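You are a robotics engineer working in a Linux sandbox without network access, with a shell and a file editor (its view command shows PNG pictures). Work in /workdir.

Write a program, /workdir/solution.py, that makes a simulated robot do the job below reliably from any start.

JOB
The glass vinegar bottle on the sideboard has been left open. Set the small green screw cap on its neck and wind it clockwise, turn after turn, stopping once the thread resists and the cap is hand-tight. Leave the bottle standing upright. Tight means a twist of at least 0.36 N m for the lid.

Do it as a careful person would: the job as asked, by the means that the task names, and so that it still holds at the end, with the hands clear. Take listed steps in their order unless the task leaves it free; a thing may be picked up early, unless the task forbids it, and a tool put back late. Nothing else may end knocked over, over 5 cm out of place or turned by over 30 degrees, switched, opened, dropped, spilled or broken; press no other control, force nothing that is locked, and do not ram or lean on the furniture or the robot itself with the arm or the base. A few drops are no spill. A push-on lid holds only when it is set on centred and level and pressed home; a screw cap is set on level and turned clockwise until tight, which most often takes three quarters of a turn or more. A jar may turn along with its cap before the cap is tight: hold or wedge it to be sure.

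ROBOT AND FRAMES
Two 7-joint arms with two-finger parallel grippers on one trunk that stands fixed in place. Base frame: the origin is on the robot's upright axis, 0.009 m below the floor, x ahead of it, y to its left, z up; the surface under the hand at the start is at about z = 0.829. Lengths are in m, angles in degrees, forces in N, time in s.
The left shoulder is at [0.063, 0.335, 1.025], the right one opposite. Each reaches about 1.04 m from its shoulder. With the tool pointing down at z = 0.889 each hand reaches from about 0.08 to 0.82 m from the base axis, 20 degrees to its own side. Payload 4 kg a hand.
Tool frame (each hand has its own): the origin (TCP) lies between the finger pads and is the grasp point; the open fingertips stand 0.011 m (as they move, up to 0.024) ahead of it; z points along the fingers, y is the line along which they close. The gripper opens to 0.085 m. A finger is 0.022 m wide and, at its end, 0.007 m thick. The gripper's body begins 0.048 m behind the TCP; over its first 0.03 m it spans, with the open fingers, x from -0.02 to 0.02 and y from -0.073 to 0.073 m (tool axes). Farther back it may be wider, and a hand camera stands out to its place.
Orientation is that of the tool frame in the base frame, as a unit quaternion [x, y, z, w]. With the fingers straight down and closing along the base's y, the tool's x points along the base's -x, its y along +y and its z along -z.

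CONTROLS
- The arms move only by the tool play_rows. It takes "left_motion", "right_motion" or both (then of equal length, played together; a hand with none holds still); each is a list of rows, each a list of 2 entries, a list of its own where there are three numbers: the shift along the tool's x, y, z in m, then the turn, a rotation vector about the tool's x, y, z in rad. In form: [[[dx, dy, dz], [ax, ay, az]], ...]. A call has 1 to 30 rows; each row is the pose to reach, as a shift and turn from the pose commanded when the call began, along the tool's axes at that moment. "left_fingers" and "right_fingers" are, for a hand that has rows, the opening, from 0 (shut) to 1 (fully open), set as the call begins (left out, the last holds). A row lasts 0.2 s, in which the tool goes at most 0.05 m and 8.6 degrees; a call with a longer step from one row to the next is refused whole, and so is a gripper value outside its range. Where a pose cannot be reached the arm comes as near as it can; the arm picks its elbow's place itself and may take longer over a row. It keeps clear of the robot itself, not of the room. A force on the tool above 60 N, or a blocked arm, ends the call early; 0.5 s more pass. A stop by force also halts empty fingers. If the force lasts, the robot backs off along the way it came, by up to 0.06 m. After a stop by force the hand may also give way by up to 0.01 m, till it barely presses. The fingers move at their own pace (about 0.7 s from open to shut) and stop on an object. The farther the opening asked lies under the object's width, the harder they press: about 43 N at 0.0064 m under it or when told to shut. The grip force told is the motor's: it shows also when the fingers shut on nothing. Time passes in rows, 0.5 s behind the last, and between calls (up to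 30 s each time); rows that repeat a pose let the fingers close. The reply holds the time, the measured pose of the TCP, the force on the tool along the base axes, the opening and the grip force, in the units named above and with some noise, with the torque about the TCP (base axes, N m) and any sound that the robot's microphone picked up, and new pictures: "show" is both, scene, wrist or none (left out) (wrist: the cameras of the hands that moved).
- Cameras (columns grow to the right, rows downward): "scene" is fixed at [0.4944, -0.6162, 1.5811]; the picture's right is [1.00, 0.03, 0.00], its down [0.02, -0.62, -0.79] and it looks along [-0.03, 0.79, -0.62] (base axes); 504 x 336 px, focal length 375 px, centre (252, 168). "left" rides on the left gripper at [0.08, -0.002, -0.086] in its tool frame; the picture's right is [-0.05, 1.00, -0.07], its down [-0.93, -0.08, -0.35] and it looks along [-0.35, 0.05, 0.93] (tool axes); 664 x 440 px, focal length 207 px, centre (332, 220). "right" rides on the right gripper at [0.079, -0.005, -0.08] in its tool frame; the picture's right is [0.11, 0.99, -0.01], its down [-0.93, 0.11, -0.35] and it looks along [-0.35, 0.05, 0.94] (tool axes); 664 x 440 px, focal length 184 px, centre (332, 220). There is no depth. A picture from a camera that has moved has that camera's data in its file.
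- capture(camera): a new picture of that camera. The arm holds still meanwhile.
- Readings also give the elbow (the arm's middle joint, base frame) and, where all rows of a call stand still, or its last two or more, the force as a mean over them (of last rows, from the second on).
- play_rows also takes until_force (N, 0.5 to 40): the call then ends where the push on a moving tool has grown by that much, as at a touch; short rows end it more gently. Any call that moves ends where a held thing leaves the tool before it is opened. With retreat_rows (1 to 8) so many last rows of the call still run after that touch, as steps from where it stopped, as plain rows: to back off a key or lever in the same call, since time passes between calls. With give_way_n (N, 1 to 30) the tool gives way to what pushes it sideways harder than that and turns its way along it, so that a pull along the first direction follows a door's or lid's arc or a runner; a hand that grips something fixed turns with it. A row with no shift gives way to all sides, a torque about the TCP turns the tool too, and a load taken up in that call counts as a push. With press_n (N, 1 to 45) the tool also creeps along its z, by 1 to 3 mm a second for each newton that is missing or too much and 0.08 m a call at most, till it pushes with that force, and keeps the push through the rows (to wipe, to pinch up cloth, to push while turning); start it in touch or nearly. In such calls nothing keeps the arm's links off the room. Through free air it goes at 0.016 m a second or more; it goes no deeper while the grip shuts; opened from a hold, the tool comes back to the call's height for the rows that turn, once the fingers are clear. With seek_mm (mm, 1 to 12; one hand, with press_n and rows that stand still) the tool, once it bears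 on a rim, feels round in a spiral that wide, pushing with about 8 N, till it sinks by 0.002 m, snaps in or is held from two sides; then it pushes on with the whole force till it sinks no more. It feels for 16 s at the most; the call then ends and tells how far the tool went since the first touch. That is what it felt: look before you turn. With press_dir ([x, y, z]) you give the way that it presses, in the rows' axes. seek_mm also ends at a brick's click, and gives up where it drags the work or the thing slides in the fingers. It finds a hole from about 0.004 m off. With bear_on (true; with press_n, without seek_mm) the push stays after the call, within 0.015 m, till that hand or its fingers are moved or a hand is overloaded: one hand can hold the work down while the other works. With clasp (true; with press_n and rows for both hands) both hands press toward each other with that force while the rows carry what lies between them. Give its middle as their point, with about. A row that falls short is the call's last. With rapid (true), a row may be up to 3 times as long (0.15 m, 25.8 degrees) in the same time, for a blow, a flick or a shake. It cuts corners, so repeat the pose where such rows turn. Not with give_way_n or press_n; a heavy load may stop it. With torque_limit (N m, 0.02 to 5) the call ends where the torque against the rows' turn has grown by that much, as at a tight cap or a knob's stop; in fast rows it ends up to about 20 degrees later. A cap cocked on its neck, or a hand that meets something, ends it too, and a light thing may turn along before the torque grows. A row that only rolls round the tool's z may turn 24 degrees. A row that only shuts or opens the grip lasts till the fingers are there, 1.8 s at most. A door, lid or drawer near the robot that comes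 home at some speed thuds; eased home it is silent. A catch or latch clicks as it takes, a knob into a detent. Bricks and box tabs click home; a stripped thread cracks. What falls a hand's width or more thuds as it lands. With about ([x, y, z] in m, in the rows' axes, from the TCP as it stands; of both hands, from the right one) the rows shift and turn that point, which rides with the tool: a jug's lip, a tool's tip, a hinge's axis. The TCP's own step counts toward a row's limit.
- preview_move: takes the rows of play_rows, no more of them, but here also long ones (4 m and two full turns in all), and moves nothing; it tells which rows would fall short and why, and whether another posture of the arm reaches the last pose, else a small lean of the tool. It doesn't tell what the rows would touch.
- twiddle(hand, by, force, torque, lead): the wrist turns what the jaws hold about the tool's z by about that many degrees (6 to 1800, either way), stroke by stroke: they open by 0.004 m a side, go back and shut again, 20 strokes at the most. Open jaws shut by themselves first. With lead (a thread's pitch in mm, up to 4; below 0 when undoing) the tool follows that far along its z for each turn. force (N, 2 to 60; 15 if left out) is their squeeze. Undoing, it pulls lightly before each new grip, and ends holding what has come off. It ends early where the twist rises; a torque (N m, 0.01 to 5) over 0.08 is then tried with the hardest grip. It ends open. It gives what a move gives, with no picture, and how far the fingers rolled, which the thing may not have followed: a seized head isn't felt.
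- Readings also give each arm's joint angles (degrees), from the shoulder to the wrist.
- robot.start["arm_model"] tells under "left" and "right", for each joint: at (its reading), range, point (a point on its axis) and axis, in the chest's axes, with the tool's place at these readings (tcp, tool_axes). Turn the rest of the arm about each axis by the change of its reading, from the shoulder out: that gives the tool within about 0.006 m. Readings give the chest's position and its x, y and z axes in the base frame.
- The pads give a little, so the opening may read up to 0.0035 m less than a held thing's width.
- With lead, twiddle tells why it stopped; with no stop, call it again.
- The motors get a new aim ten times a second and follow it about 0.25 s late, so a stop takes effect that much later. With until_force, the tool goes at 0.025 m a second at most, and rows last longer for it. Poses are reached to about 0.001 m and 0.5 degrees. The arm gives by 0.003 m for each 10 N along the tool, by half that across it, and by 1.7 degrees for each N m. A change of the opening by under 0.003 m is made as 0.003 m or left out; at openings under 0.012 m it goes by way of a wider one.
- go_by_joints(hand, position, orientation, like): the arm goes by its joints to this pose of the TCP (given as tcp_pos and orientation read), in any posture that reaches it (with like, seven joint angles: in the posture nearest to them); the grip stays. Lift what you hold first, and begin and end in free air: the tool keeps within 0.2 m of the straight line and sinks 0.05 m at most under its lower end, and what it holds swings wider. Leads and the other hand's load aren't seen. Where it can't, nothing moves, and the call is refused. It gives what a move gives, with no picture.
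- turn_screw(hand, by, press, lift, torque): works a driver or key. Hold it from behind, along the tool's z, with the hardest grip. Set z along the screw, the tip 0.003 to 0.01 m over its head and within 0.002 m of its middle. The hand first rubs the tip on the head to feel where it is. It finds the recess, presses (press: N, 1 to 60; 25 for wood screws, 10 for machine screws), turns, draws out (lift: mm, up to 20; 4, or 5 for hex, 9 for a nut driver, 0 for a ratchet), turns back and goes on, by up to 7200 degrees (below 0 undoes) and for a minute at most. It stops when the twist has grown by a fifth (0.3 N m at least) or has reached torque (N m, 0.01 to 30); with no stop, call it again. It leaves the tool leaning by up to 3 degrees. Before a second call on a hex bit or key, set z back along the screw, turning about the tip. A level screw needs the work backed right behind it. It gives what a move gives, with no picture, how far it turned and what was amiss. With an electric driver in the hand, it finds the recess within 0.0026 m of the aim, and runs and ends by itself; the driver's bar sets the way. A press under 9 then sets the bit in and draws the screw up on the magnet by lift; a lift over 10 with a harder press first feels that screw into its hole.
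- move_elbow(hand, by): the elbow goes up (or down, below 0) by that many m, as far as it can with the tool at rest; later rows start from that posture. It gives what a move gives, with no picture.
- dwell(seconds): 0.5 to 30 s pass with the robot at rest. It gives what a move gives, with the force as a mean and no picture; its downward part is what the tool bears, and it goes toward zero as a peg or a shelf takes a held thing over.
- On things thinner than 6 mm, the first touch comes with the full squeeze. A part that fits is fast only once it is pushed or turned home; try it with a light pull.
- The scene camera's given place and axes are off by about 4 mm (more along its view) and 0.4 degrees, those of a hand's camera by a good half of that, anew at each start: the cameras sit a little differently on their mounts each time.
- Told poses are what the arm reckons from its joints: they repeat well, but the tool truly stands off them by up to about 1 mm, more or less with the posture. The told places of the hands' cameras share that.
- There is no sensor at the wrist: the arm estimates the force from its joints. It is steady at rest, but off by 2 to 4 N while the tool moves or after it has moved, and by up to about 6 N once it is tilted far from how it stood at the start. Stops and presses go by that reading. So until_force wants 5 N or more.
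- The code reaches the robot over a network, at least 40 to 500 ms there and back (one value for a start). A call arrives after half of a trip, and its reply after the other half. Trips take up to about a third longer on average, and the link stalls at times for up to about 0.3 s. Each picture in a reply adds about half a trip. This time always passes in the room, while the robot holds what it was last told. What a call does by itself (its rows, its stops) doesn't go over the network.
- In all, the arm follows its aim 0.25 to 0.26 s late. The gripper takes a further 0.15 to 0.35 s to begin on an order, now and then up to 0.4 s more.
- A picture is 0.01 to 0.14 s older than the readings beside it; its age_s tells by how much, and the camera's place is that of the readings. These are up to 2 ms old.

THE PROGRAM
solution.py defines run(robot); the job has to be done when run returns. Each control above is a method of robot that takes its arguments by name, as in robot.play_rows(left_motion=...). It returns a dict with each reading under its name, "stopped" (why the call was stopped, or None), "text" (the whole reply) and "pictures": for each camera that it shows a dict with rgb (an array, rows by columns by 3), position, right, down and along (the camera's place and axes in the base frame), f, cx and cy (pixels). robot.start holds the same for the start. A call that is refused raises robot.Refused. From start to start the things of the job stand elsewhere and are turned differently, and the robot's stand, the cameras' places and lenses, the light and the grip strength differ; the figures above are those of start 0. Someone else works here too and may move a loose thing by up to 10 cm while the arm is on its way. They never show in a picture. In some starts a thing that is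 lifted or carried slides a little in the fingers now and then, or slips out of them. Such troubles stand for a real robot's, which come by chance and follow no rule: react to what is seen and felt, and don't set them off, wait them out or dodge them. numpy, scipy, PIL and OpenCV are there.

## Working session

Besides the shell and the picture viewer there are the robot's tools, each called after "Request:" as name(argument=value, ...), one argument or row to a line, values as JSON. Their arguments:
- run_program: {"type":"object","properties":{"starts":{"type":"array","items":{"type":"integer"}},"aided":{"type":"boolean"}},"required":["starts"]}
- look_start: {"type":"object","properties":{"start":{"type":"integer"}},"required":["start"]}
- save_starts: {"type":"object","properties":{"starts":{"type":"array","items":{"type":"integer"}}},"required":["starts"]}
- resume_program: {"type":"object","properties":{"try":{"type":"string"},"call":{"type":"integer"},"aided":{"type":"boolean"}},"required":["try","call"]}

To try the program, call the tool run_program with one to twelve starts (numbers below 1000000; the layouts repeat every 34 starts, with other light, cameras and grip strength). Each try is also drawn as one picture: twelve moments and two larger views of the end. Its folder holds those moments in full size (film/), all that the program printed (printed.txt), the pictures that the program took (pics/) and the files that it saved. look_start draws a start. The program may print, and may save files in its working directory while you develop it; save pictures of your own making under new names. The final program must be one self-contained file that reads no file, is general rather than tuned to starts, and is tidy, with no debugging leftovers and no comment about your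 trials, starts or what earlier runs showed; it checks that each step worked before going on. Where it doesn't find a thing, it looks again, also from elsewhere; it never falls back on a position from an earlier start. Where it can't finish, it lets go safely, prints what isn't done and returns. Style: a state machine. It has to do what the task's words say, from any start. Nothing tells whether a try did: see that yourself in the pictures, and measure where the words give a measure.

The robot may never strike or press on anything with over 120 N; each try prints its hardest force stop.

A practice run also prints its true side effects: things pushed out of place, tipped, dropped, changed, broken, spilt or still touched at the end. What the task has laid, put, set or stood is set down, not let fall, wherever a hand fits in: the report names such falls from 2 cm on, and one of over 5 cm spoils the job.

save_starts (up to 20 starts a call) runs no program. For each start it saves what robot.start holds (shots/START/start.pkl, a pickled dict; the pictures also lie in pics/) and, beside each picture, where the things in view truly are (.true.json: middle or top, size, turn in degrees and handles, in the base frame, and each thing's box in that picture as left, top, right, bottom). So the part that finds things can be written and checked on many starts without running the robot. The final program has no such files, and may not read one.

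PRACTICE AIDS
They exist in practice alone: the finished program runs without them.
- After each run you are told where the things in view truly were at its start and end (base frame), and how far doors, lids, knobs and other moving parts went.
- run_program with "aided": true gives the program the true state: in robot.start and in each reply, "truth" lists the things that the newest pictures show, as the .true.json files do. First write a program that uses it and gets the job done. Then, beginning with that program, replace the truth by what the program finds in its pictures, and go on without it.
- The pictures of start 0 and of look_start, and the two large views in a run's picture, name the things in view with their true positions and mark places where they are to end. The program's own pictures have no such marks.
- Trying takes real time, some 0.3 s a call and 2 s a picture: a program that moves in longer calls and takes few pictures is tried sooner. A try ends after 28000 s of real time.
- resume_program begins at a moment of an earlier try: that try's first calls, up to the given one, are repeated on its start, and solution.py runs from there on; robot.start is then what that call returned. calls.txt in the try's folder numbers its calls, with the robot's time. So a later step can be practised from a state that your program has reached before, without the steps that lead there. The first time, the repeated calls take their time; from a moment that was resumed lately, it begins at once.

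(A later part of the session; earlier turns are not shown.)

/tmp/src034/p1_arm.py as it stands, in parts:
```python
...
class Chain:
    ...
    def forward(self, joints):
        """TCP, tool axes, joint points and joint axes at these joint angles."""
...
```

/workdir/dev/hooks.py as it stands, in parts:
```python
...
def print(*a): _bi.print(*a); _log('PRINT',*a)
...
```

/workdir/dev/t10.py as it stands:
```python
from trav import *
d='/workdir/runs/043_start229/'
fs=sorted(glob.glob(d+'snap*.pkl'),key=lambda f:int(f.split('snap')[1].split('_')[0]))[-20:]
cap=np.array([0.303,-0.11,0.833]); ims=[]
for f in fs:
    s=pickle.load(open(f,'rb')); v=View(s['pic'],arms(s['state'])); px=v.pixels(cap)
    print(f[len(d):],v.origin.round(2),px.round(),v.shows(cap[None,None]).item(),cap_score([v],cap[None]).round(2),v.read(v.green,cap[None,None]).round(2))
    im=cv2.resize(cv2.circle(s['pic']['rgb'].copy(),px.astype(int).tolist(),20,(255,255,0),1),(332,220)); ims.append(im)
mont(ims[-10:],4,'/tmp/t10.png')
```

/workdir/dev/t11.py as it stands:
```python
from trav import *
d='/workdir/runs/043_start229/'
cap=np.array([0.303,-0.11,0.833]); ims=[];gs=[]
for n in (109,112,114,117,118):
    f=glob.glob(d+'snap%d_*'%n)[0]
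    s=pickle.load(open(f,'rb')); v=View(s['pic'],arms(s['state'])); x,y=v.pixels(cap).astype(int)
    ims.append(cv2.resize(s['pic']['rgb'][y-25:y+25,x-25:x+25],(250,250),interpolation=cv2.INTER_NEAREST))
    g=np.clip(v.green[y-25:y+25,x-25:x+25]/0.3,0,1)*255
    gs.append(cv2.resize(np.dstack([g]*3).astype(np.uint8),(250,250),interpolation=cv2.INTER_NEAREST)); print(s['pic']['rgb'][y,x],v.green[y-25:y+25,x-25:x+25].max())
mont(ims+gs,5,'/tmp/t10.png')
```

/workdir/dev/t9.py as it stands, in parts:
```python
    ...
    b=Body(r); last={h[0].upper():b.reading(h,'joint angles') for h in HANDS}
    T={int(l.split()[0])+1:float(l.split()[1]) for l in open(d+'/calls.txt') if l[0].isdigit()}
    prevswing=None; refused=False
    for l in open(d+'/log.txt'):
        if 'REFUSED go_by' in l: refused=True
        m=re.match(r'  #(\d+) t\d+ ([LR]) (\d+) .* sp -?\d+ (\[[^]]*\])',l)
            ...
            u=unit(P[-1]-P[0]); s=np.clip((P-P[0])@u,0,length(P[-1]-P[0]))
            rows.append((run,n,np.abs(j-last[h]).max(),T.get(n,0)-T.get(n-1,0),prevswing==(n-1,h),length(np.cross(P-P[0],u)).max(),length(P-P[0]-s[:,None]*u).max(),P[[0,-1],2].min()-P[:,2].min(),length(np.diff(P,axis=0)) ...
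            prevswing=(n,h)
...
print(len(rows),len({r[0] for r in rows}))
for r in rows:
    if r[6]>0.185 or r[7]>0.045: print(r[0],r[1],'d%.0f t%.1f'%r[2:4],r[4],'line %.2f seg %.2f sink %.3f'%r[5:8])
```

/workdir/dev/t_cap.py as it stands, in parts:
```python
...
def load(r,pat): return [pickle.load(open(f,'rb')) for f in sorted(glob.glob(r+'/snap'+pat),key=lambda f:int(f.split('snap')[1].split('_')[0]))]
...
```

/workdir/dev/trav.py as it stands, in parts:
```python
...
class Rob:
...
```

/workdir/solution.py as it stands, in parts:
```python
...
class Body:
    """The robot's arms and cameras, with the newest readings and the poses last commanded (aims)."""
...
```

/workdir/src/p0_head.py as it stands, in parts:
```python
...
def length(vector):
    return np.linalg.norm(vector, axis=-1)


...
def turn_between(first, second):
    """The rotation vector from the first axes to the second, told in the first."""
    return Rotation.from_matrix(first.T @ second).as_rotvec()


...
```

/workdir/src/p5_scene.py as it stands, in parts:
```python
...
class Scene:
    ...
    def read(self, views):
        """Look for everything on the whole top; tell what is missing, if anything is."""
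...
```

```bash
cd /workdir/dev; python3 - <<'E'
s=open('t9.py').read()
s=s.replace("if 'REFUSED go_by' in l: refused=True","if 'REFUSED' in l: refused+=1")
s=s.replace("T.get(n,0)-T.get(n-1,0)","T.get(n-refused,0)-T.get(n-1-refused,0)")
s=s[:s.index('for r in rows:')]+'''
C=[r for r in rows if r[4] and r[6]<0.18 and r[7]<0.04]
d=np.array([r[2] for r in C]); t=np.array([r[3] for r in C]); L=np.array([r[8] for r in C])
A=np.polyfit(d[d>30],t[d>30],1); print(A,len(C)); res=t-np.polyval(A,d); print(np.percentile(res,[1,10,50,90,99]))
for r,e in zip(C,res):
    if e>0.9: print(r[0],r[1],'d%.0f t%.1f'%r[2:4],'res %.1f'%e,'line %.2f seg %.2f sink %.3f len %.2f'%r[5:9],r[9])
'''
open('t10.py','w').write(s)
E
python3 t10.py
```

```text
2877 58
[-0.0128519   4.66013622] 432
[-2.93504562 -1.97667229 -0.35970772  3.07947214  7.68949541]
027_start109 20 d11 t6.3 res 1.8 line 0.00 seg 0.00 sink 0.000 len 0.11 [ 1.  7.  1.  6.  0.  7. 11.]
027_start109 68 d11 t6.7 res 2.2 line 0.00 seg 0.00 sink 0.000 len 0.11 [ 0.  7.  0.  6.  2.  8. 11.]
027_start109 99 d103 t6.4 res 3.1 line 0.16 seg 0.16 sink 0.000 len 0.69 [ 64.  57.   1.  20.  80. 103.  40.]
028_start103 47 d105 t4.9 res 1.6 line 0.08 seg 0.08 sink 0.000 len 0.53 [ 47.  83.   2.  46.  42.  32. 105.]
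028_start103 87 d104 t4.9 res 1.6 line 0.07 seg 0.07 sink 0.000 len 0.53 [ 47.  83.   3.  46.  43.  32. 104.]
028_start103 148 d12 t5.8 res 1.3 line 0.00 seg 0.00 sink 0.000 len 0.12 [ 0.  9.  1.  5.  2.  7. 12.]
028_start103 194 d10 t13.4 res 8.9 line 0.00 seg 0.00 sink 0.000 len 0.06 [ 4.  8.  1. 10.  2.  1.  4.]
028_start109 20 d11 t6.3 res 1.8 line 0.00 seg 0.00 sink 0.000 len 0.12 [ 1.  8.  1.  5.  1.  7. 11.]
028_start109 68 d10 t6.8 res 2.3 line 0.00 seg 0.00 sink 0.000 len 0.12 [ 0.  7.  0.  7.  2.  8. 10.]
028_start114 49 d159 t6.1 res 3.5 line 0.10 seg 0.10 sink 0.000 len 0.36 [ 60.  39.   1.  27.  92.   6. 159.]
028_start114 50 d26 t9.0 res 4.7 line 0.01 seg 0.01 sink 0.000 len 0.14 [ 8. 21.  3.  2. 24.  5. 26.]
028_start114 54 d71 t5.2 res 1.5 line 0.05 seg 0.05 sink 0.000 len 0.42 [10. 44. 25. 26. 26. 48. 71.]
028_start129 78 d28 t5.8 res 1.5 line 0.00 seg 0.00 sink 0.000 len 0.11 [ 1. 18.  0.  6. 16.  2. 28.]
028_start129 96 d96 t10.1 res 6.7 line 0.08 seg 0.08 sink 0.000 len 0.47 [14. 13. 30.  0. 15. 96. 43.]
028_start129 127 d17 t6.1 res 1.7 line 0.00 seg 0.00 sink 0.000 len 0.12 [ 4. 14.  2.  2.  7. 17.  4.]
028_start129 185 d22 t6.8 res 2.4 line 0.00 seg 0.00 sink 0.000 len 0.11 [ 1. 16.  1.  4. 10.  4. 22.]
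028_start129 302 d8 t5.6 res 1.0 line 0.00 seg 0.00 sink 0.000 len 0.07 [1. 8. 2. 4. 7. 2. 8.]
028_start129 429 d13 t6.5 res 2.0 line 0.00 seg 0.00 sink 0.000 len 0.06 [ 0.  8.  1.  4.  7.  5. 13.]
029_start105 54 d34 t11.1 res 6.9 line 0.02 seg 0.02 sink 0.000 len 0.26 [ 1.  6.  1. 34. 15. 29. 30.]
029_start114 79 d54 t8.1 res 4.1 line 0.01 seg 0.01 sink 0.000 len 0.22 [ 2. 17.  4. 14. 43.  3. 54.]
029_start114 84 d9 t7.4 res 2.9 line 0.00 seg 0.00 sink 0.000 len 0.11 [4. 9. 1. 2. 1. 8. 1.]
029_start114 117 d14 t5.5 res 1.0 line 0.00 seg 0.00 sink 0.000 len 0.14 [ 2. 14.  0.  6.  1.  8.  1.]
029_start114 158 d24 t6.6 res 2.2 line 0.00 seg 0.00 sink 0.000 len 0.12 [ 1. 10.  2.  5. 21.  1. 24.]
029_start114 329 d15 t11.3 res 6.8 line 0.00 seg 0.00 sink 0.000 len 0.12 [ 0.  9.  0.  5.  7.  5. 15.]
029_start124 76 d26 t16.9 res 12.6 line 0.01 seg 0.01 sink 0.000 len 0.20 [ 0.  7.  0. 25.  3. 26. 20.]
029_start124 110 d104 t7.9 res 4.6 line 0.06 seg 0.06 sink 0.000 len 0.44 [ 30.  72.   0.  45.  18.  34. 104.]
029_start124 114 d109 t6.3 res 3.0 line 0.14 seg 0.14 sink 0.000 len 0.54 [ 38.  54.   2.  37.  63. 109.  23.]
029_start124 189 d25 t6.9 res 2.6 line 0.00 seg 0.00 sink 0.000 len 0.12 [ 1.  8.  2.  8. 21.  2. 25.]
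029_start124 202 d94 t9.1 res 5.6 line 0.06 seg 0.06 sink 0.000 len 0.54 [ 7. 80.  4. 79. 68. 31. 94.]
029_start124 203 d14 t5.5 res 1.0 line 0.00 seg 0.00 sink 0.000 len 0.15 [ 8.  6.  1.  7.  0. 14.  8.]
029_start124 215 d52 t6.1 res 2.1 line 0.04 seg 0.04 sink 0.000 len 0.26 [ 1. 19.  1. 32. 22. 52. 19.]
029_start124 257 d21 t10.6 res 6.2 line 0.01 seg 0.01 sink 0.000 len 0.14 [ 8.  8.  0. 12.  4. 21.  1.]
029_start124 294 d19 t8.8 res 4.4 line 0.01 seg 0.01 sink 0.000 len 0.12 [ 5.  4.  2. 14.  3. 19.  5.]
029_start124 303 d11 t7.4 res 2.9 line 0.00 seg 0.00 sink 0.000 len 0.06 [ 3.  1.  3. 10.  2. 11.  2.]
030_start131 31 d31 t12.1 res 7.8 line 0.02 seg 0.02 sink 0.000 len 0.20 [ 1.  9.  2. 25.  8. 31. 17.]
030_start131 216 d22 t7.6 res 3.2 line 0.01 seg 0.01 sink 0.000 len 0.12 [ 2. 14.  2.  8.  6.  6. 22.]
031_start130 231 d43 t6.5 res 2.4 line 0.06 seg 0.06 sink 0.000 len 0.45 [26. 43.  1. 26. 28. 26. 30.]
032_start132 17 d11 t5.9 res 1.4 line 0.00 seg 0.00 sink 0.000 len 0.11 [ 1.  5.  2. 10.  1. 11. 11.]
032_start135 34 d18 t5.5 res 1.1 line 0.01 seg 0.01 sink 0.000 len 0.15 [ 6. 18.  1. 13. 13.  3. 12.]
032_start140 17 d33 t6.4 res 2.2 line 0.02 seg 0.02 sink 0.000 len 0.13 [ 0. 18.  7.  5. 33. 17. 31.]
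033_start138 37 d12 t5.9 res 1.4 line 0.00 seg 0.00 sink 0.000 len 0.09 [ 2. 12.  0. 11.  2.  2.  2.]
033_start144 36 d12 t7.3 res 2.8 line 0.00 seg 0.00 sink 0.000 len 0.10 [ 6. 12.  3.  5. 10.  1.  9.]
033_start147 46 d34 t14.3 res 10.1 line 0.03 seg 0.03 sink 0.000 len 0.24 [12. 21.  1. 16. 22. 34. 22.]
033_start147 198 d25 t7.4 res 3.1 line 0.00 seg 0.00 sink 0.000 len 0.11 [ 2. 15.  3.  9. 10.  2. 25.]
033_start148 47 d20 t5.6 res 1.2 line 0.01 seg 0.01 sink 0.000 len 0.15 [ 3. 20.  0. 19.  7.  2.  5.]
033_start152 54 d33 t9.3 res 5.1 line 0.01 seg 0.01 sink 0.000 len 0.20 [ 2.  8.  2. 27.  3. 33.  8.]
033_start152 216 d22 t9.6 res 5.2 line 0.01 seg 0.01 sink 0.000 len 0.11 [ 1. 14.  2.  9.  3.  8. 22.]
033_start152 249 d11 t7.6 res 3.1 line 0.00 seg 0.00 sink 0.000 len 0.06 [ 0.  1.  1. 11.  6. 10.  8.]
033_start152 253 d24 t6.9 res 2.5 line 0.00 seg 0.00 sink 0.000 len 0.11 [ 0. 14.  0.  9.  8.  2. 24.]
033_start154 35 d20 t6.2 res 1.8 line 0.01 seg 0.01 sink 0.000 len 0.17 [ 7. 20.  2. 11. 14.  2. 14.]
033_start163 200 d11 t5.8 res 1.3 line 0.00 seg 0.00 sink 0.000 len 0.06 [ 0.  9.  1.  3.  8.  8. 11.]
033_start165 46 d35 t9.0 res 4.8 line 0.02 seg 0.02 sink 0.000 len 0.22 [10. 16.  3. 17.  6. 35.  5.]
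033_start165 190 d25 t7.4 res 3.1 line 0.00 seg 0.00 sink 0.000 len 0.11 [ 3. 15.  3.  9.  9.  3. 25.]
036_start5130 17 d11 t5.8 res 1.3 line 0.00 seg 0.00 sink 0.000 len 0.11 [ 0.  5.  0. 10.  3. 10. 11.]
036_start5133 18 d22 t6.0 res 1.6 line 0.00 seg 0.00 sink 0.000 len 0.11 [ 1.  8.  2.  7. 17.  4. 22.]
036_start5133 36 d10 t5.8 res 1.3 line 0.00 seg 0.00 sink 0.000 len 0.08 [ 3. 10.  0. 10.  3.  3.  2.]
043_start205 93 d56 t5.3 res 1.4 line 0.01 seg 0.01 sink 0.000 len 0.06 [ 9. 15.  2. 20. 22. 25. 56.]
043_start205 103 d91 t4.6 res 1.1 line 0.03 seg 0.03 sink 0.028 len 0.07 [12.  2.  1.  2. 69. 19. 91.]
043_start205 104 d24 t5.5 res 1.1 line 0.01 seg 0.01 sink 0.000 len 0.07 [ 8. 13.  1.  9.  4. 24. 19.]
043_start205 113 d24 t5.3 res 0.9 line 0.01 seg 0.01 sink 0.000 len 0.06 [ 9.  3.  0. 10. 24.  8.  4.]
043_start205 132 d18 t11.4 res 7.0 line 0.00 seg 0.00 sink 0.000 len 0.02 [ 3.  6.  2. 10. 13. 13. 18.]
043_start211 108 d11 t11.5 res 7.0 line 0.00 seg 0.00 sink 0.000 len 0.06 [ 1.  7.  2.  5.  9. 10. 11.]
043_start211 293 d26 t8.4 res 4.1 line 0.00 seg 0.00 sink 0.000 len 0.06 [ 9. 16.  1.  3.  8.  4. 26.]
043_start217 37 d18 t6.4 res 2.0 line 0.00 seg 0.00 sink 0.000 len 0.06 [ 7. 11.  1.  8. 15.  9. 18.]
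043_start217 58 d108 t6.0 res 2.7 line 0.01 seg 0.01 sink 0.000 len 0.06 [  3.  16.   1.  33.  19.  25. 108.]
043_start223 93 d50 t7.3 res 3.3 line 0.03 seg 0.03 sink 0.000 len 0.22 [ 6. 48.  3. 50. 12. 33. 23.]
043_start223 98 d107 t6.9 res 3.6 line 0.14 seg 0.14 sink 0.000 len 0.59 [ 53.  54.   1.  33.  69. 107.  30.]
043_start223 134 d59 t7.6 res 3.7 line 0.02 seg 0.02 sink 0.000 len 0.08 [ 3. 35.  0. 56.  2. 59. 47.]
043_start223 260 d107 t8.6 res 5.3 line 0.16 seg 0.16 sink 0.000 len 0.58 [ 46.  54.   1.  31.  76. 107.  31.]
043_start223 279 d121 t5.9 res 2.8 line 0.17 seg 0.17 sink 0.000 len 0.72 [ 11.   3.  15.   3. 121.  12.  46.]
043_start223 280 d45 t7.4 res 3.3 line 0.02 seg 0.02 sink 0.000 len 0.19 [ 2. 12.  1.  6. 17. 45. 43.]
043_start223 296 d15 t7.5 res 3.0 line 0.00 seg 0.00 sink 0.000 len 0.09 [ 0. 15.  1.  9.  2.  6.  1.]
043_start223 434 d17 t6.5 res 2.1 line 0.01 seg 0.01 sink 0.000 len 0.11 [16.  0.  1. 11. 10. 17. 15.]
043_start229 195 d67 t7.7 res 3.9 line 0.01 seg 0.01 sink 0.000 len 0.08 [28. 32.  7.  4.  6. 24. 67.]
043_start229 269 d14 t9.2 res 4.7 line 0.00 seg 0.00 sink 0.000 len 0.06 [ 0. 11.  1.  2.  7.  1. 14.]
043_start235 58 d107 t6.3 res 3.0 line 0.01 seg 0.01 sink 0.000 len 0.07 [  2.  16.   0.  32.  19.  25. 107.]
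044_start205 111 d13 t6.2 res 1.7 line 0.00 seg 0.00 sink 0.000 len 0.06 [ 0.  6.  1.  3. 10.  1. 13.]
044_start205 120 d21 t7.8 res 3.4 line 0.00 seg 0.00 sink 0.001 len 0.04 [ 4. 10.  3. 18. 15. 19. 21.]
044_start211 69 d119 t4.2 res 1.1 line 0.10 seg 0.11 sink 0.000 len 0.43 [ 22.  28.   6.   2. 119.  76. 114.]
044_start211 70 d10 t6.9 res 2.4 line 0.00 seg 0.00 sink 0.000 len 0.08 [ 5. 10.  0.  7. 10.  0.  9.]
044_start217 58 d168 t3.7 res 1.2 line 0.02 seg 0.02 sink 0.000 len 0.08 [  7.  15.   0.  37.  37.  19. 168.]
044_start223 61 d14 t7.8 res 3.3 line 0.00 seg 0.00 sink 0.000 len 0.11 [14.  2.  1.  7.  6. 11.  9.]
044_start223 65 d55 t9.5 res 5.5 line 0.01 seg 0.01 sink 0.000 len 0.23 [ 1. 28.  2. 17. 33.  0. 55.]
044_start223 89 d102 t8.2 res 4.9 line 0.08 seg 0.08 sink 0.000 len 0.38 [  1.   7.   4.  13.   4. 102.  44.]
044_start223 92 d44 t6.0 res 1.9 line 0.01 seg 0.01 sink 0.000 len 0.18 [ 7. 32.  3.  3. 23. 21. 44.]
044_start223 124 d15 t7.2 res 2.7 line 0.00 seg 0.00 sink 0.000 len 0.09 [ 0. 15.  0.  8.  2.  6.  1.]
044_start223 252 d17 t6.5 res 2.1 line 0.01 seg 0.01 sink 0.000 len 0.11 [17.  0.  0. 10. 11. 17. 15.]
044_start229 66 d22 t12.7 res 8.3 line 0.01 seg 0.01 sink 0.000 len 0.11 [ 1. 17.  1.  5.  7.  9. 22.]
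044_start229 119 d66 t6.2 res 2.4 line 0.05 seg 0.05 sink 0.000 len 0.14 [17. 43.  2. 52. 12. 66. 47.]
044_start229 147 d50 t6.1 res 2.1 line 0.03 seg 0.03 sink 0.000 len 0.26 [12. 47.  1. 50. 11. 33. 21.]
044_start229 151 d84 t4.7 res 1.1 line 0.03 seg 0.03 sink 0.002 len 0.10 [18.  2.  1.  7. 57. 26. 84.]
044_start235 112 d104 t6.5 res 3.2 line 0.01 seg 0.01 sink 0.000 len 0.07 [  4.  16.   1.  30.  19.  24. 104.]
044_start247 119 d48 t5.4 res 1.4 line 0.02 seg 0.03 sink 0.010 len 0.09 [11. 11.  1. 37. 48. 42. 12.]
045_start208 14 d81 t5.4 res 1.8 line 0.03 seg 0.03 sink 0.005 len 0.11 [40. 10.  0.  5. 51.  7. 81.]
045_start208 18 d29 t6.8 res 2.5 line 0.01 seg 0.01 sink 0.000 len 0.12 [ 3. 16. 11.  5. 29. 18. 26.]
045_start208 21 d142 t4.1 res 1.3 line 0.17 seg 0.17 sink 0.000 len 0.63 [ 11.  27.   2.  22. 142.  86. 116.]
045_start208 54 d58 t7.5 res 3.6 line 0.01 seg 0.01 sink 0.000 len 0.20 [19. 42.  0.  2.  2. 12. 58.]
045_start208 88 d151 t4.4 res 1.7 line 0.03 seg 0.04 sink 0.023 len 0.09 [ 29.   6.   0.   8.  63.  18. 151.]
045_start208 89 d33 t8.6 res 4.4 line 0.00 seg 0.00 sink 0.000 len 0.06 [ 2. 16.  2. 10.  5. 10. 33.]
045_start208 101 d17 t11.8 res 7.4 line 0.01 seg 0.01 sink 0.000 len 0.12 [ 4.  6.  1. 13.  4. 17. 10.]
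045_start208 132 d14 t5.5 res 1.0 line 0.00 seg 0.00 sink 0.000 len 0.08 [ 0. 12.  1. 14.  8.  2.  9.]
045_start208 137 d36 t6.4 res 2.2 line 0.01 seg 0.01 sink 0.001 len 0.21 [36.  6.  1.  0. 20.  4. 31.]
045_start208 139 d95 t5.9 res 2.5 line 0.02 seg 0.02 sink 0.000 len 0.25 [12. 31.  2. 18. 31.  4. 95.]
045_start208 148 d85 t4.6 res 1.0 line 0.01 seg 0.01 sink 0.000 len 0.14 [38.  5.  2. 16. 49.  1. 85.]
045_start208 161 d30 t5.4 res 1.1 line 0.03 seg 0.03 sink 0.000 len 0.35 [15. 30.  0. 12.  0. 22.  2.]
045_start208 188 d30 t5.2 res 0.9 line 0.03 seg 0.03 sink 0.000 len 0.35 [16. 30.  0. 12.  1. 22.  1.]
045_start208 295 d29 t5.2 res 0.9 line 0.03 seg 0.03 sink 0.000 len 0.35 [14. 29.  2.  9.  3. 24.  7.]
045_start220 54 d33 t10.1 res 5.9 line 0.01 seg 0.01 sink 0.000 len 0.19 [ 4.  7.  5. 27.  2. 33.  8.]
045_start220 110 d39 t7.6 res 3.4 line 0.04 seg 0.04 sink 0.000 len 0.28 [27. 39.  1.  6. 18. 39. 10.]
045_start220 293 d67 t5.3 res 1.5 line 0.08 seg 0.08 sink 0.000 len 0.48 [59. 22.  2. 10. 53. 28. 67.]
045_start220 296 d22 t8.8 res 4.4 line 0.01 seg 0.01 sink 0.000 len 0.12 [ 2. 14.  1.  9.  2.  9. 22.]
045_start226 57 d100 t4.4 res 1.0 line 0.04 seg 0.04 sink 0.000 len 0.10 [ 11.  26.   1.  54.   3.  71. 100.]
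045_start226 154 d22 t6.2 res 1.8 line 0.00 seg 0.00 sink 0.000 len 0.09 [11. 18.  1. 20.  9. 22. 14.]
045_start226 202 d69 t7.2 res 3.4 line 0.03 seg 0.03 sink 0.000 len 0.24 [ 2. 30.  2. 17. 55. 17. 69.]
045_start226 226 d12 t6.3 res 1.8 line 0.00 seg 0.00 sink 0.000 len 0.06 [ 0. 10.  0.  2.  8.  9. 12.]
045_start226 250 d13 t6.4 res 1.9 line 0.00 seg 0.00 sink 0.000 len 0.06 [ 0. 10.  1.  3.  8.  9. 13.]
045_start226 274 d13 t6.3 res 1.8 line 0.00 seg 0.00 sink 0.000 len 0.06 [ 0. 10.  0.  2.  8.  8. 13.]
045_start226 381 d51 t8.4 res 4.4 line 0.02 seg 0.02 sink 0.000 len 0.07 [ 5. 28.  2. 42.  2. 51. 48.]
045_start226 574 d59 t5.0 res 1.1 line 0.03 seg 0.03 sink 0.000 len 0.09 [ 8.  3.  3. 15. 51. 23. 59.]
045_start232 280 d17 t5.7 res 1.3 line 0.00 seg 0.00 sink 0.000 len 0.10 [ 9.  3.  1. 17.  6. 17. 10.]
045_start250 48 d47 t6.9 res 2.8 line 0.02 seg 0.02 sink 0.012 len 0.09 [ 9. 11.  3. 37. 47. 42. 15.]
045_start250 68 d23 t7.1 res 2.7 line 0.00 seg 0.00 sink 0.000 len 0.06 [ 5. 12.  0. 15.  7. 18. 23.]
045_start250 82 d25 t6.6 res 2.3 line 0.01 seg 0.01 sink 0.000 len 0.07 [ 5. 13.  2. 22. 21. 25.  7.]
045_start250 148 d77 t4.9 res 1.2 line 0.02 seg 0.02 sink 0.013 len 0.04 [10.  2.  1.  4. 58.  8. 77.]
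045_start250 159 d50 t7.7 res 3.7 line 0.03 seg 0.03 sink 0.000 len 0.08 [19. 20.  4. 27.  5. 50. 33.]
045_start250 188 d28 t5.6 res 1.3 line 0.01 seg 0.01 sink 0.000 len 0.13 [ 9.  6.  3. 28. 14. 27. 13.]
```

```bash
cd /workdir/dev; sed -i 's/int(l.split()\[0\])+1/int(l.split()[0])/' t10.py; python3 t10.py | head -24
```

```text
2877 58
[0.05373514 0.75998729] 432
[-0.58444625 -0.2750631  -0.0122792   0.34786512  1.93819241]
028_start103 113 d34 t3.7 res 1.1 line 0.01 seg 0.01 sink 0.000 len 0.07 [16.  1. 34. 11.  8. 26.  9.]
028_start103 193 d170 t13.4 res 3.5 line 0.07 seg 0.07 sink 0.036 len 0.30 [ 38.   4.   0.  35. 117.   3. 170.]
028_start114 48 d82 t6.1 res 0.9 line 0.09 seg 0.09 sink 0.000 len 0.56 [43. 79.  3. 55. 47. 20. 82.]
029_start124 214 d74 t6.1 res 1.4 line 0.04 seg 0.04 sink 0.000 len 0.36 [22. 66.  0. 67. 45. 49. 74.]
031_start130 36 d85 t6.5 res 1.2 line 0.04 seg 0.04 sink 0.000 len 0.32 [43. 70.  6. 57. 64. 48. 85.]
033_start148 44 d110 t8.8 res 2.1 line 0.12 seg 0.12 sink 0.000 len 0.39 [ 13.   5.   1.  47. 110.  67. 105.]
033_start153 42 d53 t5.4 res 1.8 line 0.04 seg 0.04 sink 0.000 len 0.28 [29. 10.  2. 41. 38. 50. 53.]
036_start5130 31 d145 t9.8 res 1.2 line 0.05 seg 0.05 sink 0.026 len 0.22 [ 41.  24.   3.  24.  79.  32. 145.]
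043_start223 133 d90 t7.6 res 2.0 line 0.09 seg 0.15 sink 0.027 len 0.32 [11.  1.  1. 36. 78. 90. 25.]
043_start223 169 d13 t2.7 res 1.2 line 0.00 seg 0.00 sink 0.000 len 0.07 [ 6.  1.  6.  7.  1. 13. 10.]
043_start223 222 d28 t3.4 res 1.1 line 0.03 seg 0.03 sink 0.000 len 0.33 [28. 24.  2.  9.  0. 26.  0.]
043_start223 292 d28 t3.3 res 1.0 line 0.02 seg 0.02 sink 0.000 len 0.29 [22. 17.  5. 10.  9. 28. 15.]
045_start226 57 d100 t8.3 res 2.2 line 0.04 seg 0.04 sink 0.000 len 0.10 [ 11.  26.   1.  54.   3.  71. 100.]
045_start226 380 d82 t8.4 res 3.2 line 0.11 seg 0.13 sink 0.019 len 0.28 [ 8.  3.  1. 31. 75. 82. 20.]
045_start226 430 d24 t3.0 res 1.0 line 0.01 seg 0.01 sink 0.000 len 0.18 [19.  0.  1. 17.  4. 24.  0.]
```

```bash
cd /workdir/runs; for x in "028_start103 193" "033_start148 44" "033_start153 42" "043_start223 133" "045_start226 57" "045_start226 380" "036_start5130 31"; do set -- $x; echo == $x; grep -B2 -A1 "^  #$2 t" $1/log.txt | cut -c1-190; done
```

```text
== 028_start103 193
STATE hold_bottle #191
  #192 t347 R 0  [0.6459, -0.0816, 1.0055] hd -15.4 p 36.6 w 31.3 F [-0.2, 1.4, 1.0] elb 8 sp 126 [42, 32, -1, 96, 73, 45, -110]
  #193 t361 R 0  [0.7902, -0.1126, 1.1442] hd 44.9 p 37.2 w 31.3 F [0.3, 1.4, -0.3] elb 8 sp 91 [4, 36, -1, 61, -44, 48, 60]
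  #194 t362 R 0  [0.8327, -0.071, 1.1139] hd 45.0 p 37.1 w 31.3 F [0.8, 1.4, 1.0] elb 6 sp 63 [8, 44, 0, 51, -42, 47, 56]
== 033_start148 44
STATE hold_bottle #42
  #43 t88 L 0  [0.7336, 0.0206, 0.9992] hd -40.0 p 30.1 w 31.2 F [-2.0, 1.6, -0.2] elb 9 sp 172 [15, 37, -1, 94, 67, -22, -53]
  #44 t97 L 0  [0.8731, 0.1591, 1.1883] hd -35.1 p 30.1 w 31.2 F [-2.9, 2.1, -0.5] elb 6 sp 53 [2, 42, 0, 47, -43, 45, 52]
  #45 t98 R 1 {'right_fingers': 1.0} [0.4503, -0.34, 1.2501] hd -8.1 p 45.1 w 85.2 F [1.0, 0.2, -0.2] elb 3 sp 25 [6, -19, 0, 100, 12, 55, -17]
== 033_start153 42
STATE hold_bottle #40
  #41 t82 L 0  [0.6982, -0.0702, 1.0] hd -30.0 p 30.2 w 31.2 F [-0.3, 1.0, 0.2] elb 6 sp 193 [33, 36, 0, 95, -14, -12, 12]
  #42 t87 L 0  [0.8755, 0.1074, 1.1096] hd -39.8 p 30.0 w 31.2 F [0.3, 0.3, -1.3] elb 9 sp 70 [4, 46, -2, 54, -52, 38, 65]
  #43 t88 R 1 {'right_fingers': 1.0} [0.4503, -0.3403, 1.25] hd -7.9 p 45.1 w 85.1 F [-1.2, 5.6, -0.5] elb 3 sp 25 [6, -19, 0, 100, 12, 55, -17]
== 043_start223 133
  #131 t326 L 4  [0.5248, 0.009, 0.8838] hd -10.2 p 29.8 w 30.8 F [1.7, -0.9, 3.0] elb 1 sp 49 [55, 40, 2, 128, -49, -51, 10]
  #132 t328 L 0  [0.5253, 0.0095, 0.9443] hd -10.2 p 29.8 w 30.8 F [0.8, -1.4, 0.7] elb 4 sp 56 [54, 31, 1, 126, -57, -45, 22]
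  #133 t336 L 0  [0.5316, 0.0018, 0.9466] hd -50.2 p 67.7 w 30.8 F [1.7, -2.1, -0.4] elb 5 sp 125 [43, 30, 0, 90, 21, 45, -3]
  #134 t340 L 0  [0.5378, -0.0055, 0.8887] hd -89.8 p 57.8 w 30.8 F [2.6, 0.1, 2.2] elb 7 sp 8 [46, 65, 0, 34, 23, 104, 44]
== 045_start226 57
FLIP OFF
  #56 t153 L 0  [0.6011, -0.144, 0.9399] hd -23.9 p 44.3 w 31.4 F [1.2, -4.2, 0.6] elb 6 sp 206 [40, 38, 0, 92, -32, 5, 7]
  #57 t161 L 0  [0.609, -0.1435, 0.881] hd 70.1 p 61.0 w 31.4 F [0.9, -2.1, -0.3] elb 7 sp 30 [29, 64, -1, 38, -29, 76, -93]
  #58 t164 L 9  [0.6073, -0.1443, 0.8432] hd 70.1 p 61.0 w 31.4 F [0.5, -0.6, 0.1] elb 8 sp 34 [29, 66, -1, 40, -29, 72, -91]
== 045_start226 380
  #378 t892 R 4  [0.5748, -0.0553, 0.8791] hd 50.0 p 30.0 w 31.7 F [0.1, -1.9, 0.0] elb 6 sp 59 [11, 42, 0, 125, 45, -50, -11]
  #379 t894 R 0  [0.5748, -0.0557, 0.9391] hd 50.1 p 30.0 w 31.7 F [0.6, -1.9, -0.1] elb 8 sp 66 [11, 32, 0, 124, 53, -43, -22]
  #380 t903 R 0  [0.5757, -0.0673, 0.9414] hd 5.1 p 65.6 w 31.7 F [0.6, -1.4, 0.2] elb 8 sp 137 [19, 29, -1, 93, -22, 39, -2]
  #381 t907 R 0  [0.5773, -0.0782, 0.884] hd -39.9 p 61.1 w 31.7 F [-0.1, -1.5, -0.8] elb 4 sp 36 [14, 57, 1, 51, -24, 90, -50]
== 036_start5130 31
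STATE hold_bottle #29
  #30 t67 R 0  [0.732, -0.144, 1.0123] hd -50.1 p 45.1 w 31.6 F [1.4, 0.0, -0.3] elb 5 sp 56 [34, 51, 1, 49, 45, 78, -93]
  #31 t77 R 0  [0.7481, -0.2739, 1.1221] hd 30.0 p 45.1 w 31.6 F [0.4, -1.5, 0.0] elb 10 sp 123 [-7, 27, -2, 73, -34, 46, 52]
  #32 t78 L 1 {'left_fingers': 1.0} [0.45, 0.34, 1.2499] hd 8.1 p 45.0 w 85.3 F [1.9, 0.0, 0.8] elb 3 sp 24 [6, -19, 0, 100, 12, 55, -17]
```

```bash
cd /workdir/dev; python3 - <<'E'
s=open('t10.py').read()
s=s.replace("np.abs(j-last[h])))","np.abs(j-last[h]),float(re.search(r' w (\\S+)',l)[1]),last[h][5],j[5],np.degrees(sum(length(turn_between(ch.forward(p)[1],ch.forward(q)[1])) for p,q in zip(np.linspace(last[h],j,13),np.linspace(last[h],j,13)[1:])))))")
s=s[:s.index('for r,e in zip')]+'''
for r,e in sorted(zip(C,res),key=lambda x:-x[1]):
    if 25<r[10]<35 and r[2]>45: print(r[0],r[1],'d%.0f t%.1f'%r[2:4],'res %.1f'%e,'seg %.2f sink %.3f len %.2f'%r[6:9],'j6 %d %d rot %d'%r[11:14],r[9].astype(int))
'''
open('t11.py','w').write(s)
E
python3 t11.py | head -40
```

```text
2877 58
[0.05373514 0.75998729] 432
[-0.58444625 -0.2750631  -0.0122792   0.34786512  1.93819241]
028_start103 193 d170 t13.4 res 3.5 seg 0.07 sink 0.036 len 0.30 j6 45 48 rot 92 [ 38   4   0  35 117   3 170]
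045_start226 380 d82 t8.4 res 3.2 seg 0.13 sink 0.019 len 0.28 j6 -43 39 rot 74 [ 8  3  1 31 75 82 20]
045_start226 57 d100 t8.3 res 2.2 seg 0.04 sink 0.000 len 0.10 j6 5 76 rot 107 [ 11  26   1  54   3  71 100]
033_start148 44 d110 t8.8 res 2.1 seg 0.12 sink 0.000 len 0.39 j6 -22 45 rot 61 [ 13   5   1  47 110  67 105]
043_start223 133 d90 t7.6 res 2.0 seg 0.15 sink 0.027 len 0.32 j6 -45 45 rot 77 [11  1  1 36 78 90 25]
033_start153 42 d53 t5.4 res 1.8 seg 0.04 sink 0.000 len 0.28 j6 -12 38 rot 21 [29 10  2 41 38 50 53]
029_start124 214 d74 t6.1 res 1.4 seg 0.04 sink 0.000 len 0.36 j6 72 23 rot 52 [22 66  0 67 45 49 74]
036_start5130 31 d145 t9.8 res 1.2 seg 0.05 sink 0.026 len 0.22 j6 78 46 rot 101 [ 41  24   3  24  79  32 145]
031_start130 36 d85 t6.5 res 1.2 seg 0.04 sink 0.000 len 0.32 j6 99 51 rot 64 [43 70  6 57 64 48 85]
028_start114 48 d82 t6.1 res 0.9 seg 0.09 sink 0.000 len 0.56 j6 75 55 rot 41 [43 79  3 55 47 20 82]
043_start217 36 d89 t6.4 res 0.9 seg 0.04 sink 0.031 len 0.10 j6 -20 69 rot 99 [ 8 13  0 56  8 89 80]
028_start114 54 d71 t5.3 res 0.7 seg 0.05 sink 0.000 len 0.42 j6 99 51 rot 86 [10 44 25 26 26 48 71]
045_start226 153 d91 t6.2 res 0.6 seg 0.06 sink 0.009 len 0.24 j6 -29 62 rot 94 [33 20  1 56  3 91 61]
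045_start250 48 d47 t3.7 res 0.4 seg 0.02 sink 0.012 len 0.09 j6 29 71 rot 68 [ 9 11  3 37 47 42 15]
045_start226 381 d51 t3.8 res 0.3 seg 0.02 sink 0.000 len 0.07 j6 39 90 rot 61 [ 5 28  2 42  2 51 48]
045_start208 109 d174 t10.4 res 0.3 seg 0.01 sink 0.000 len 0.19 j6 -97 -58 rot 197 [ 29   9   4  20  14  39 174]
044_start235 90 d55 t4.0 res 0.3 seg 0.03 sink 0.001 len 0.10 j6 58 67 rot 55 [13  6  1 27 55  9 12]
043_start223 134 d59 t4.2 res 0.3 seg 0.02 sink 0.000 len 0.08 j6 45 104 rot 57 [ 3 35  0 56  2 59 47]
044_start235 36 d49 t3.6 res 0.2 seg 0.03 sink 0.022 len 0.06 j6 59 76 rot 56 [18  5  2 22 49 17  2]
045_start220 88 d59 t4.1 res 0.2 seg 0.05 sink 0.016 len 0.16 j6 101 75 rot 70 [21 12  1  7 59 26 38]
044_start247 119 d48 t3.5 res 0.2 seg 0.03 sink 0.010 len 0.09 j6 33 75 rot 65 [11 11  1 37 48 42 12]
044_start235 112 d104 t6.5 res 0.2 seg 0.01 sink 0.000 len 0.07 j6 56 80 rot 88 [  4  16   1  30  19  24 104]
043_start205 73 d54 t3.8 res 0.1 seg 0.04 sink 0.007 len 0.08 j6 37 70 rot 64 [16 10  2 36 54 33  1]
043_start229 142 d49 t3.5 res 0.1 seg 0.05 sink 0.000 len 0.56 j6 60 20 rot 71 [28 31  1  1 25 40 49]
032_start132 32 d103 t6.4 res 0.1 seg 0.02 sink 0.000 len 0.22 j6 78 53 rot 74 [ 29  18   3   0  52  25 103]
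029_start124 215 d52 t3.6 res 0.0 seg 0.04 sink 0.000 len 0.26 j6 23 -29 rot 9 [ 1 19  1 32 22 52 19]
045_start226 101 d71 t4.6 res 0.0 seg 0.02 sink 0.004 len 0.05 j6 6 64 rot 69 [ 5 13  1 42  8 58 71]
044_start205 119 d131 t7.8 res 0.0 seg 0.03 sink 0.000 len 0.16 j6 22 28 rot 39 [ 17   0   4  23 105   6 131]
045_start232 38 d51 t3.5 res -0.0 seg 0.03 sink 0.000 len 0.10 j6 62 72 rot 56 [15 12  1 37 51 10  7]
043_start235 58 d107 t6.5 res -0.0 seg 0.01 sink 0.000 len 0.07 j6 52 77 rot 89 [  2  16   0  32  19  25 107]
044_start205 77 d57 t3.8 res -0.0 seg 0.04 sink 0.020 len 0.08 j6 45 73 rot 58 [20 11  2 35 57 28 16]
044_start205 33 d57 t3.8 res -0.0 seg 0.04 sink 0.017 len 0.09 j6 37 74 rot 59 [15 13  0 37 57 37 11]
030_start125 121 d59 t3.9 res -0.0 seg 0.04 sink 0.000 len 0.39 j6 25 52 rot 14 [50 16  3  0 33 27 59]
044_start217 38 d49 t3.3 res -0.1 seg 0.03 sink 0.018 len 0.08 j6 43 81 rot 60 [14 12  2 36 49 38  2]
043_start205 112 d87 t5.3 res -0.1 seg 0.08 sink 0.036 len 0.18 j6 48 76 rot 93 [22  9  2 46 87 28 13]
043_start217 58 d108 t6.4 res -0.2 seg 0.01 sink 0.000 len 0.06 j6 53 78 rot 89 [  3  16   1  33  19  25 108]
043_start211 282 d69 t4.3 res -0.2 seg 0.01 sink 0.000 len 0.07 j6 24 31 rot 34 [11 12  1  1 30  7 69]
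```

```bash
cd /workdir/dev; cat > t12.py <<'E'
from trav import *
r=Rob(); r.start=pickle.load(open('/workdir/runs/033_start153/start.pkl','rb')); b=Body(r); ch=b.chains['left']
A=np.array([33,36,0,95,-14,-12,12.]); B=np.array([4,46,-2,54,-52,38,65.])
seq=[B,A,B,A,(A+B)/2,B,(A+B)/2,A]+list(np.linspace(A,B,5)[1:])
out=[(ch.forward(j)[0].round(4).tolist(),Rotation.from_matrix(ch.forward(j)[1]).as_quat().round(5).tolist(),j.tolist()) for j in seq]
open('/workdir/solution.py','w').write('''
SEQ=%r
def run(robot):
    t=robot.start['time_s']
    for p,q,j in SEQ:
        r=robot.go_by_joints(hand='left',position=p,orientation=q,like=j)
        print(round(r['time_s']-t,1),[round(x) for x in r['left_joint angles']],r['left_width']); t=r['time_s']
'''%out)
E
python3 t12.py; sed -n 40,43p ../runs/033_start153/calls.txt
```

```text
40 80.1 s play_rows
41 81.9 s go_by_joints
42 87.3 s go_by_joints
43 88.1 s play_rows
```

Request:
resume_program(
  try="033_start153",
  call=41,
)

```text
start 153: the program ran to its end; ended at 117 s after 12 calls; force stops 0; side effects: pantry vinegar bottle/cap is still touched; picture: runs/046_start153/film.png
truly, at the start (base frame, m): condiment bottle middle [0.958, 0.031, 0.929], turned -120.0 degrees; box lid middle [0.471, -0.352, 0.92], turned -139.0 degrees; shoe box middle [0.471, -0.352, 0.873], turned -139.0 degrees
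truly, at the end (base frame, m): condiment bottle middle [0.943, 0.049, 0.929], turned -119.0 degrees; lid middle [0.882, 0.095, 1.094], turned 32.0 degrees; cereal bowl middle [0.941, 0.197, 0.846], turned -7.0 degrees; lid middle [1.161, 0.179, 1.022], turned 51.0 degrees; box lid middle [0.471, -0.352, 0.92], turned -139.0 degrees; water bottle middle [1.161, 0.179, 0.919], turned 51.0 degrees; shoe box middle [0.471, -0.352, 0.873], turned -139.0 degrees; small spray bottle trigger middle [1.216, 0.347, 0.993], turned to -0.0 degrees (shut 0.0, open 20.0); small spray bottle middle [1.203, 0.32, 0.925], turned -116.0 degrees
truly, parts that move: top sideboard drawer slides from 0 (shut) to 308 (open) mm: 0 at the start, 0 to 0 on the way, 0 at the end; middle sideboard drawer slides from 0 (shut) to 308 (open) mm: 0 at the start, 0 to 0 on the way, 0 at the end; small spray bottle trigger turns from 0 (shut) to 20 (open) degrees: -0 at the start, -0 to -0 on the way, -0 at the end
5.4 [4, 46, -2, 54, -52, 38, 65] 0.0312
4.8 [33, 36, 0, 95, -16, -12, 14] 0.0312
4.7 [4, 46, -2, 54, -52, 38, 65] 0.0312
4.8 [33, 36, 0, 95, -16, -12, 13] 0.0312
1.9 [18, 41, -2, 74, -28, 13, 34] 0.0312
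2.6 [4, 46, -2, 54, -52, 38, 65] 0.0312
2.6 [19, 41, -1, 75, -34, 13, 40] 0.0312
2.0 [33, 36, 0, 95, -15, -12, 13] 0.0312
1.5 [25, 38, -1, 85, -12, 0, 14] 0.0312
1.8 [18, 41, -2, 74, -30, 13, 37] 0.0312
1.7 [11, 44, -1, 64, -43, 26, 52] 0.0312
1.4 [4, 46, -2, 54, -51, 38, 64] 0.0312
```

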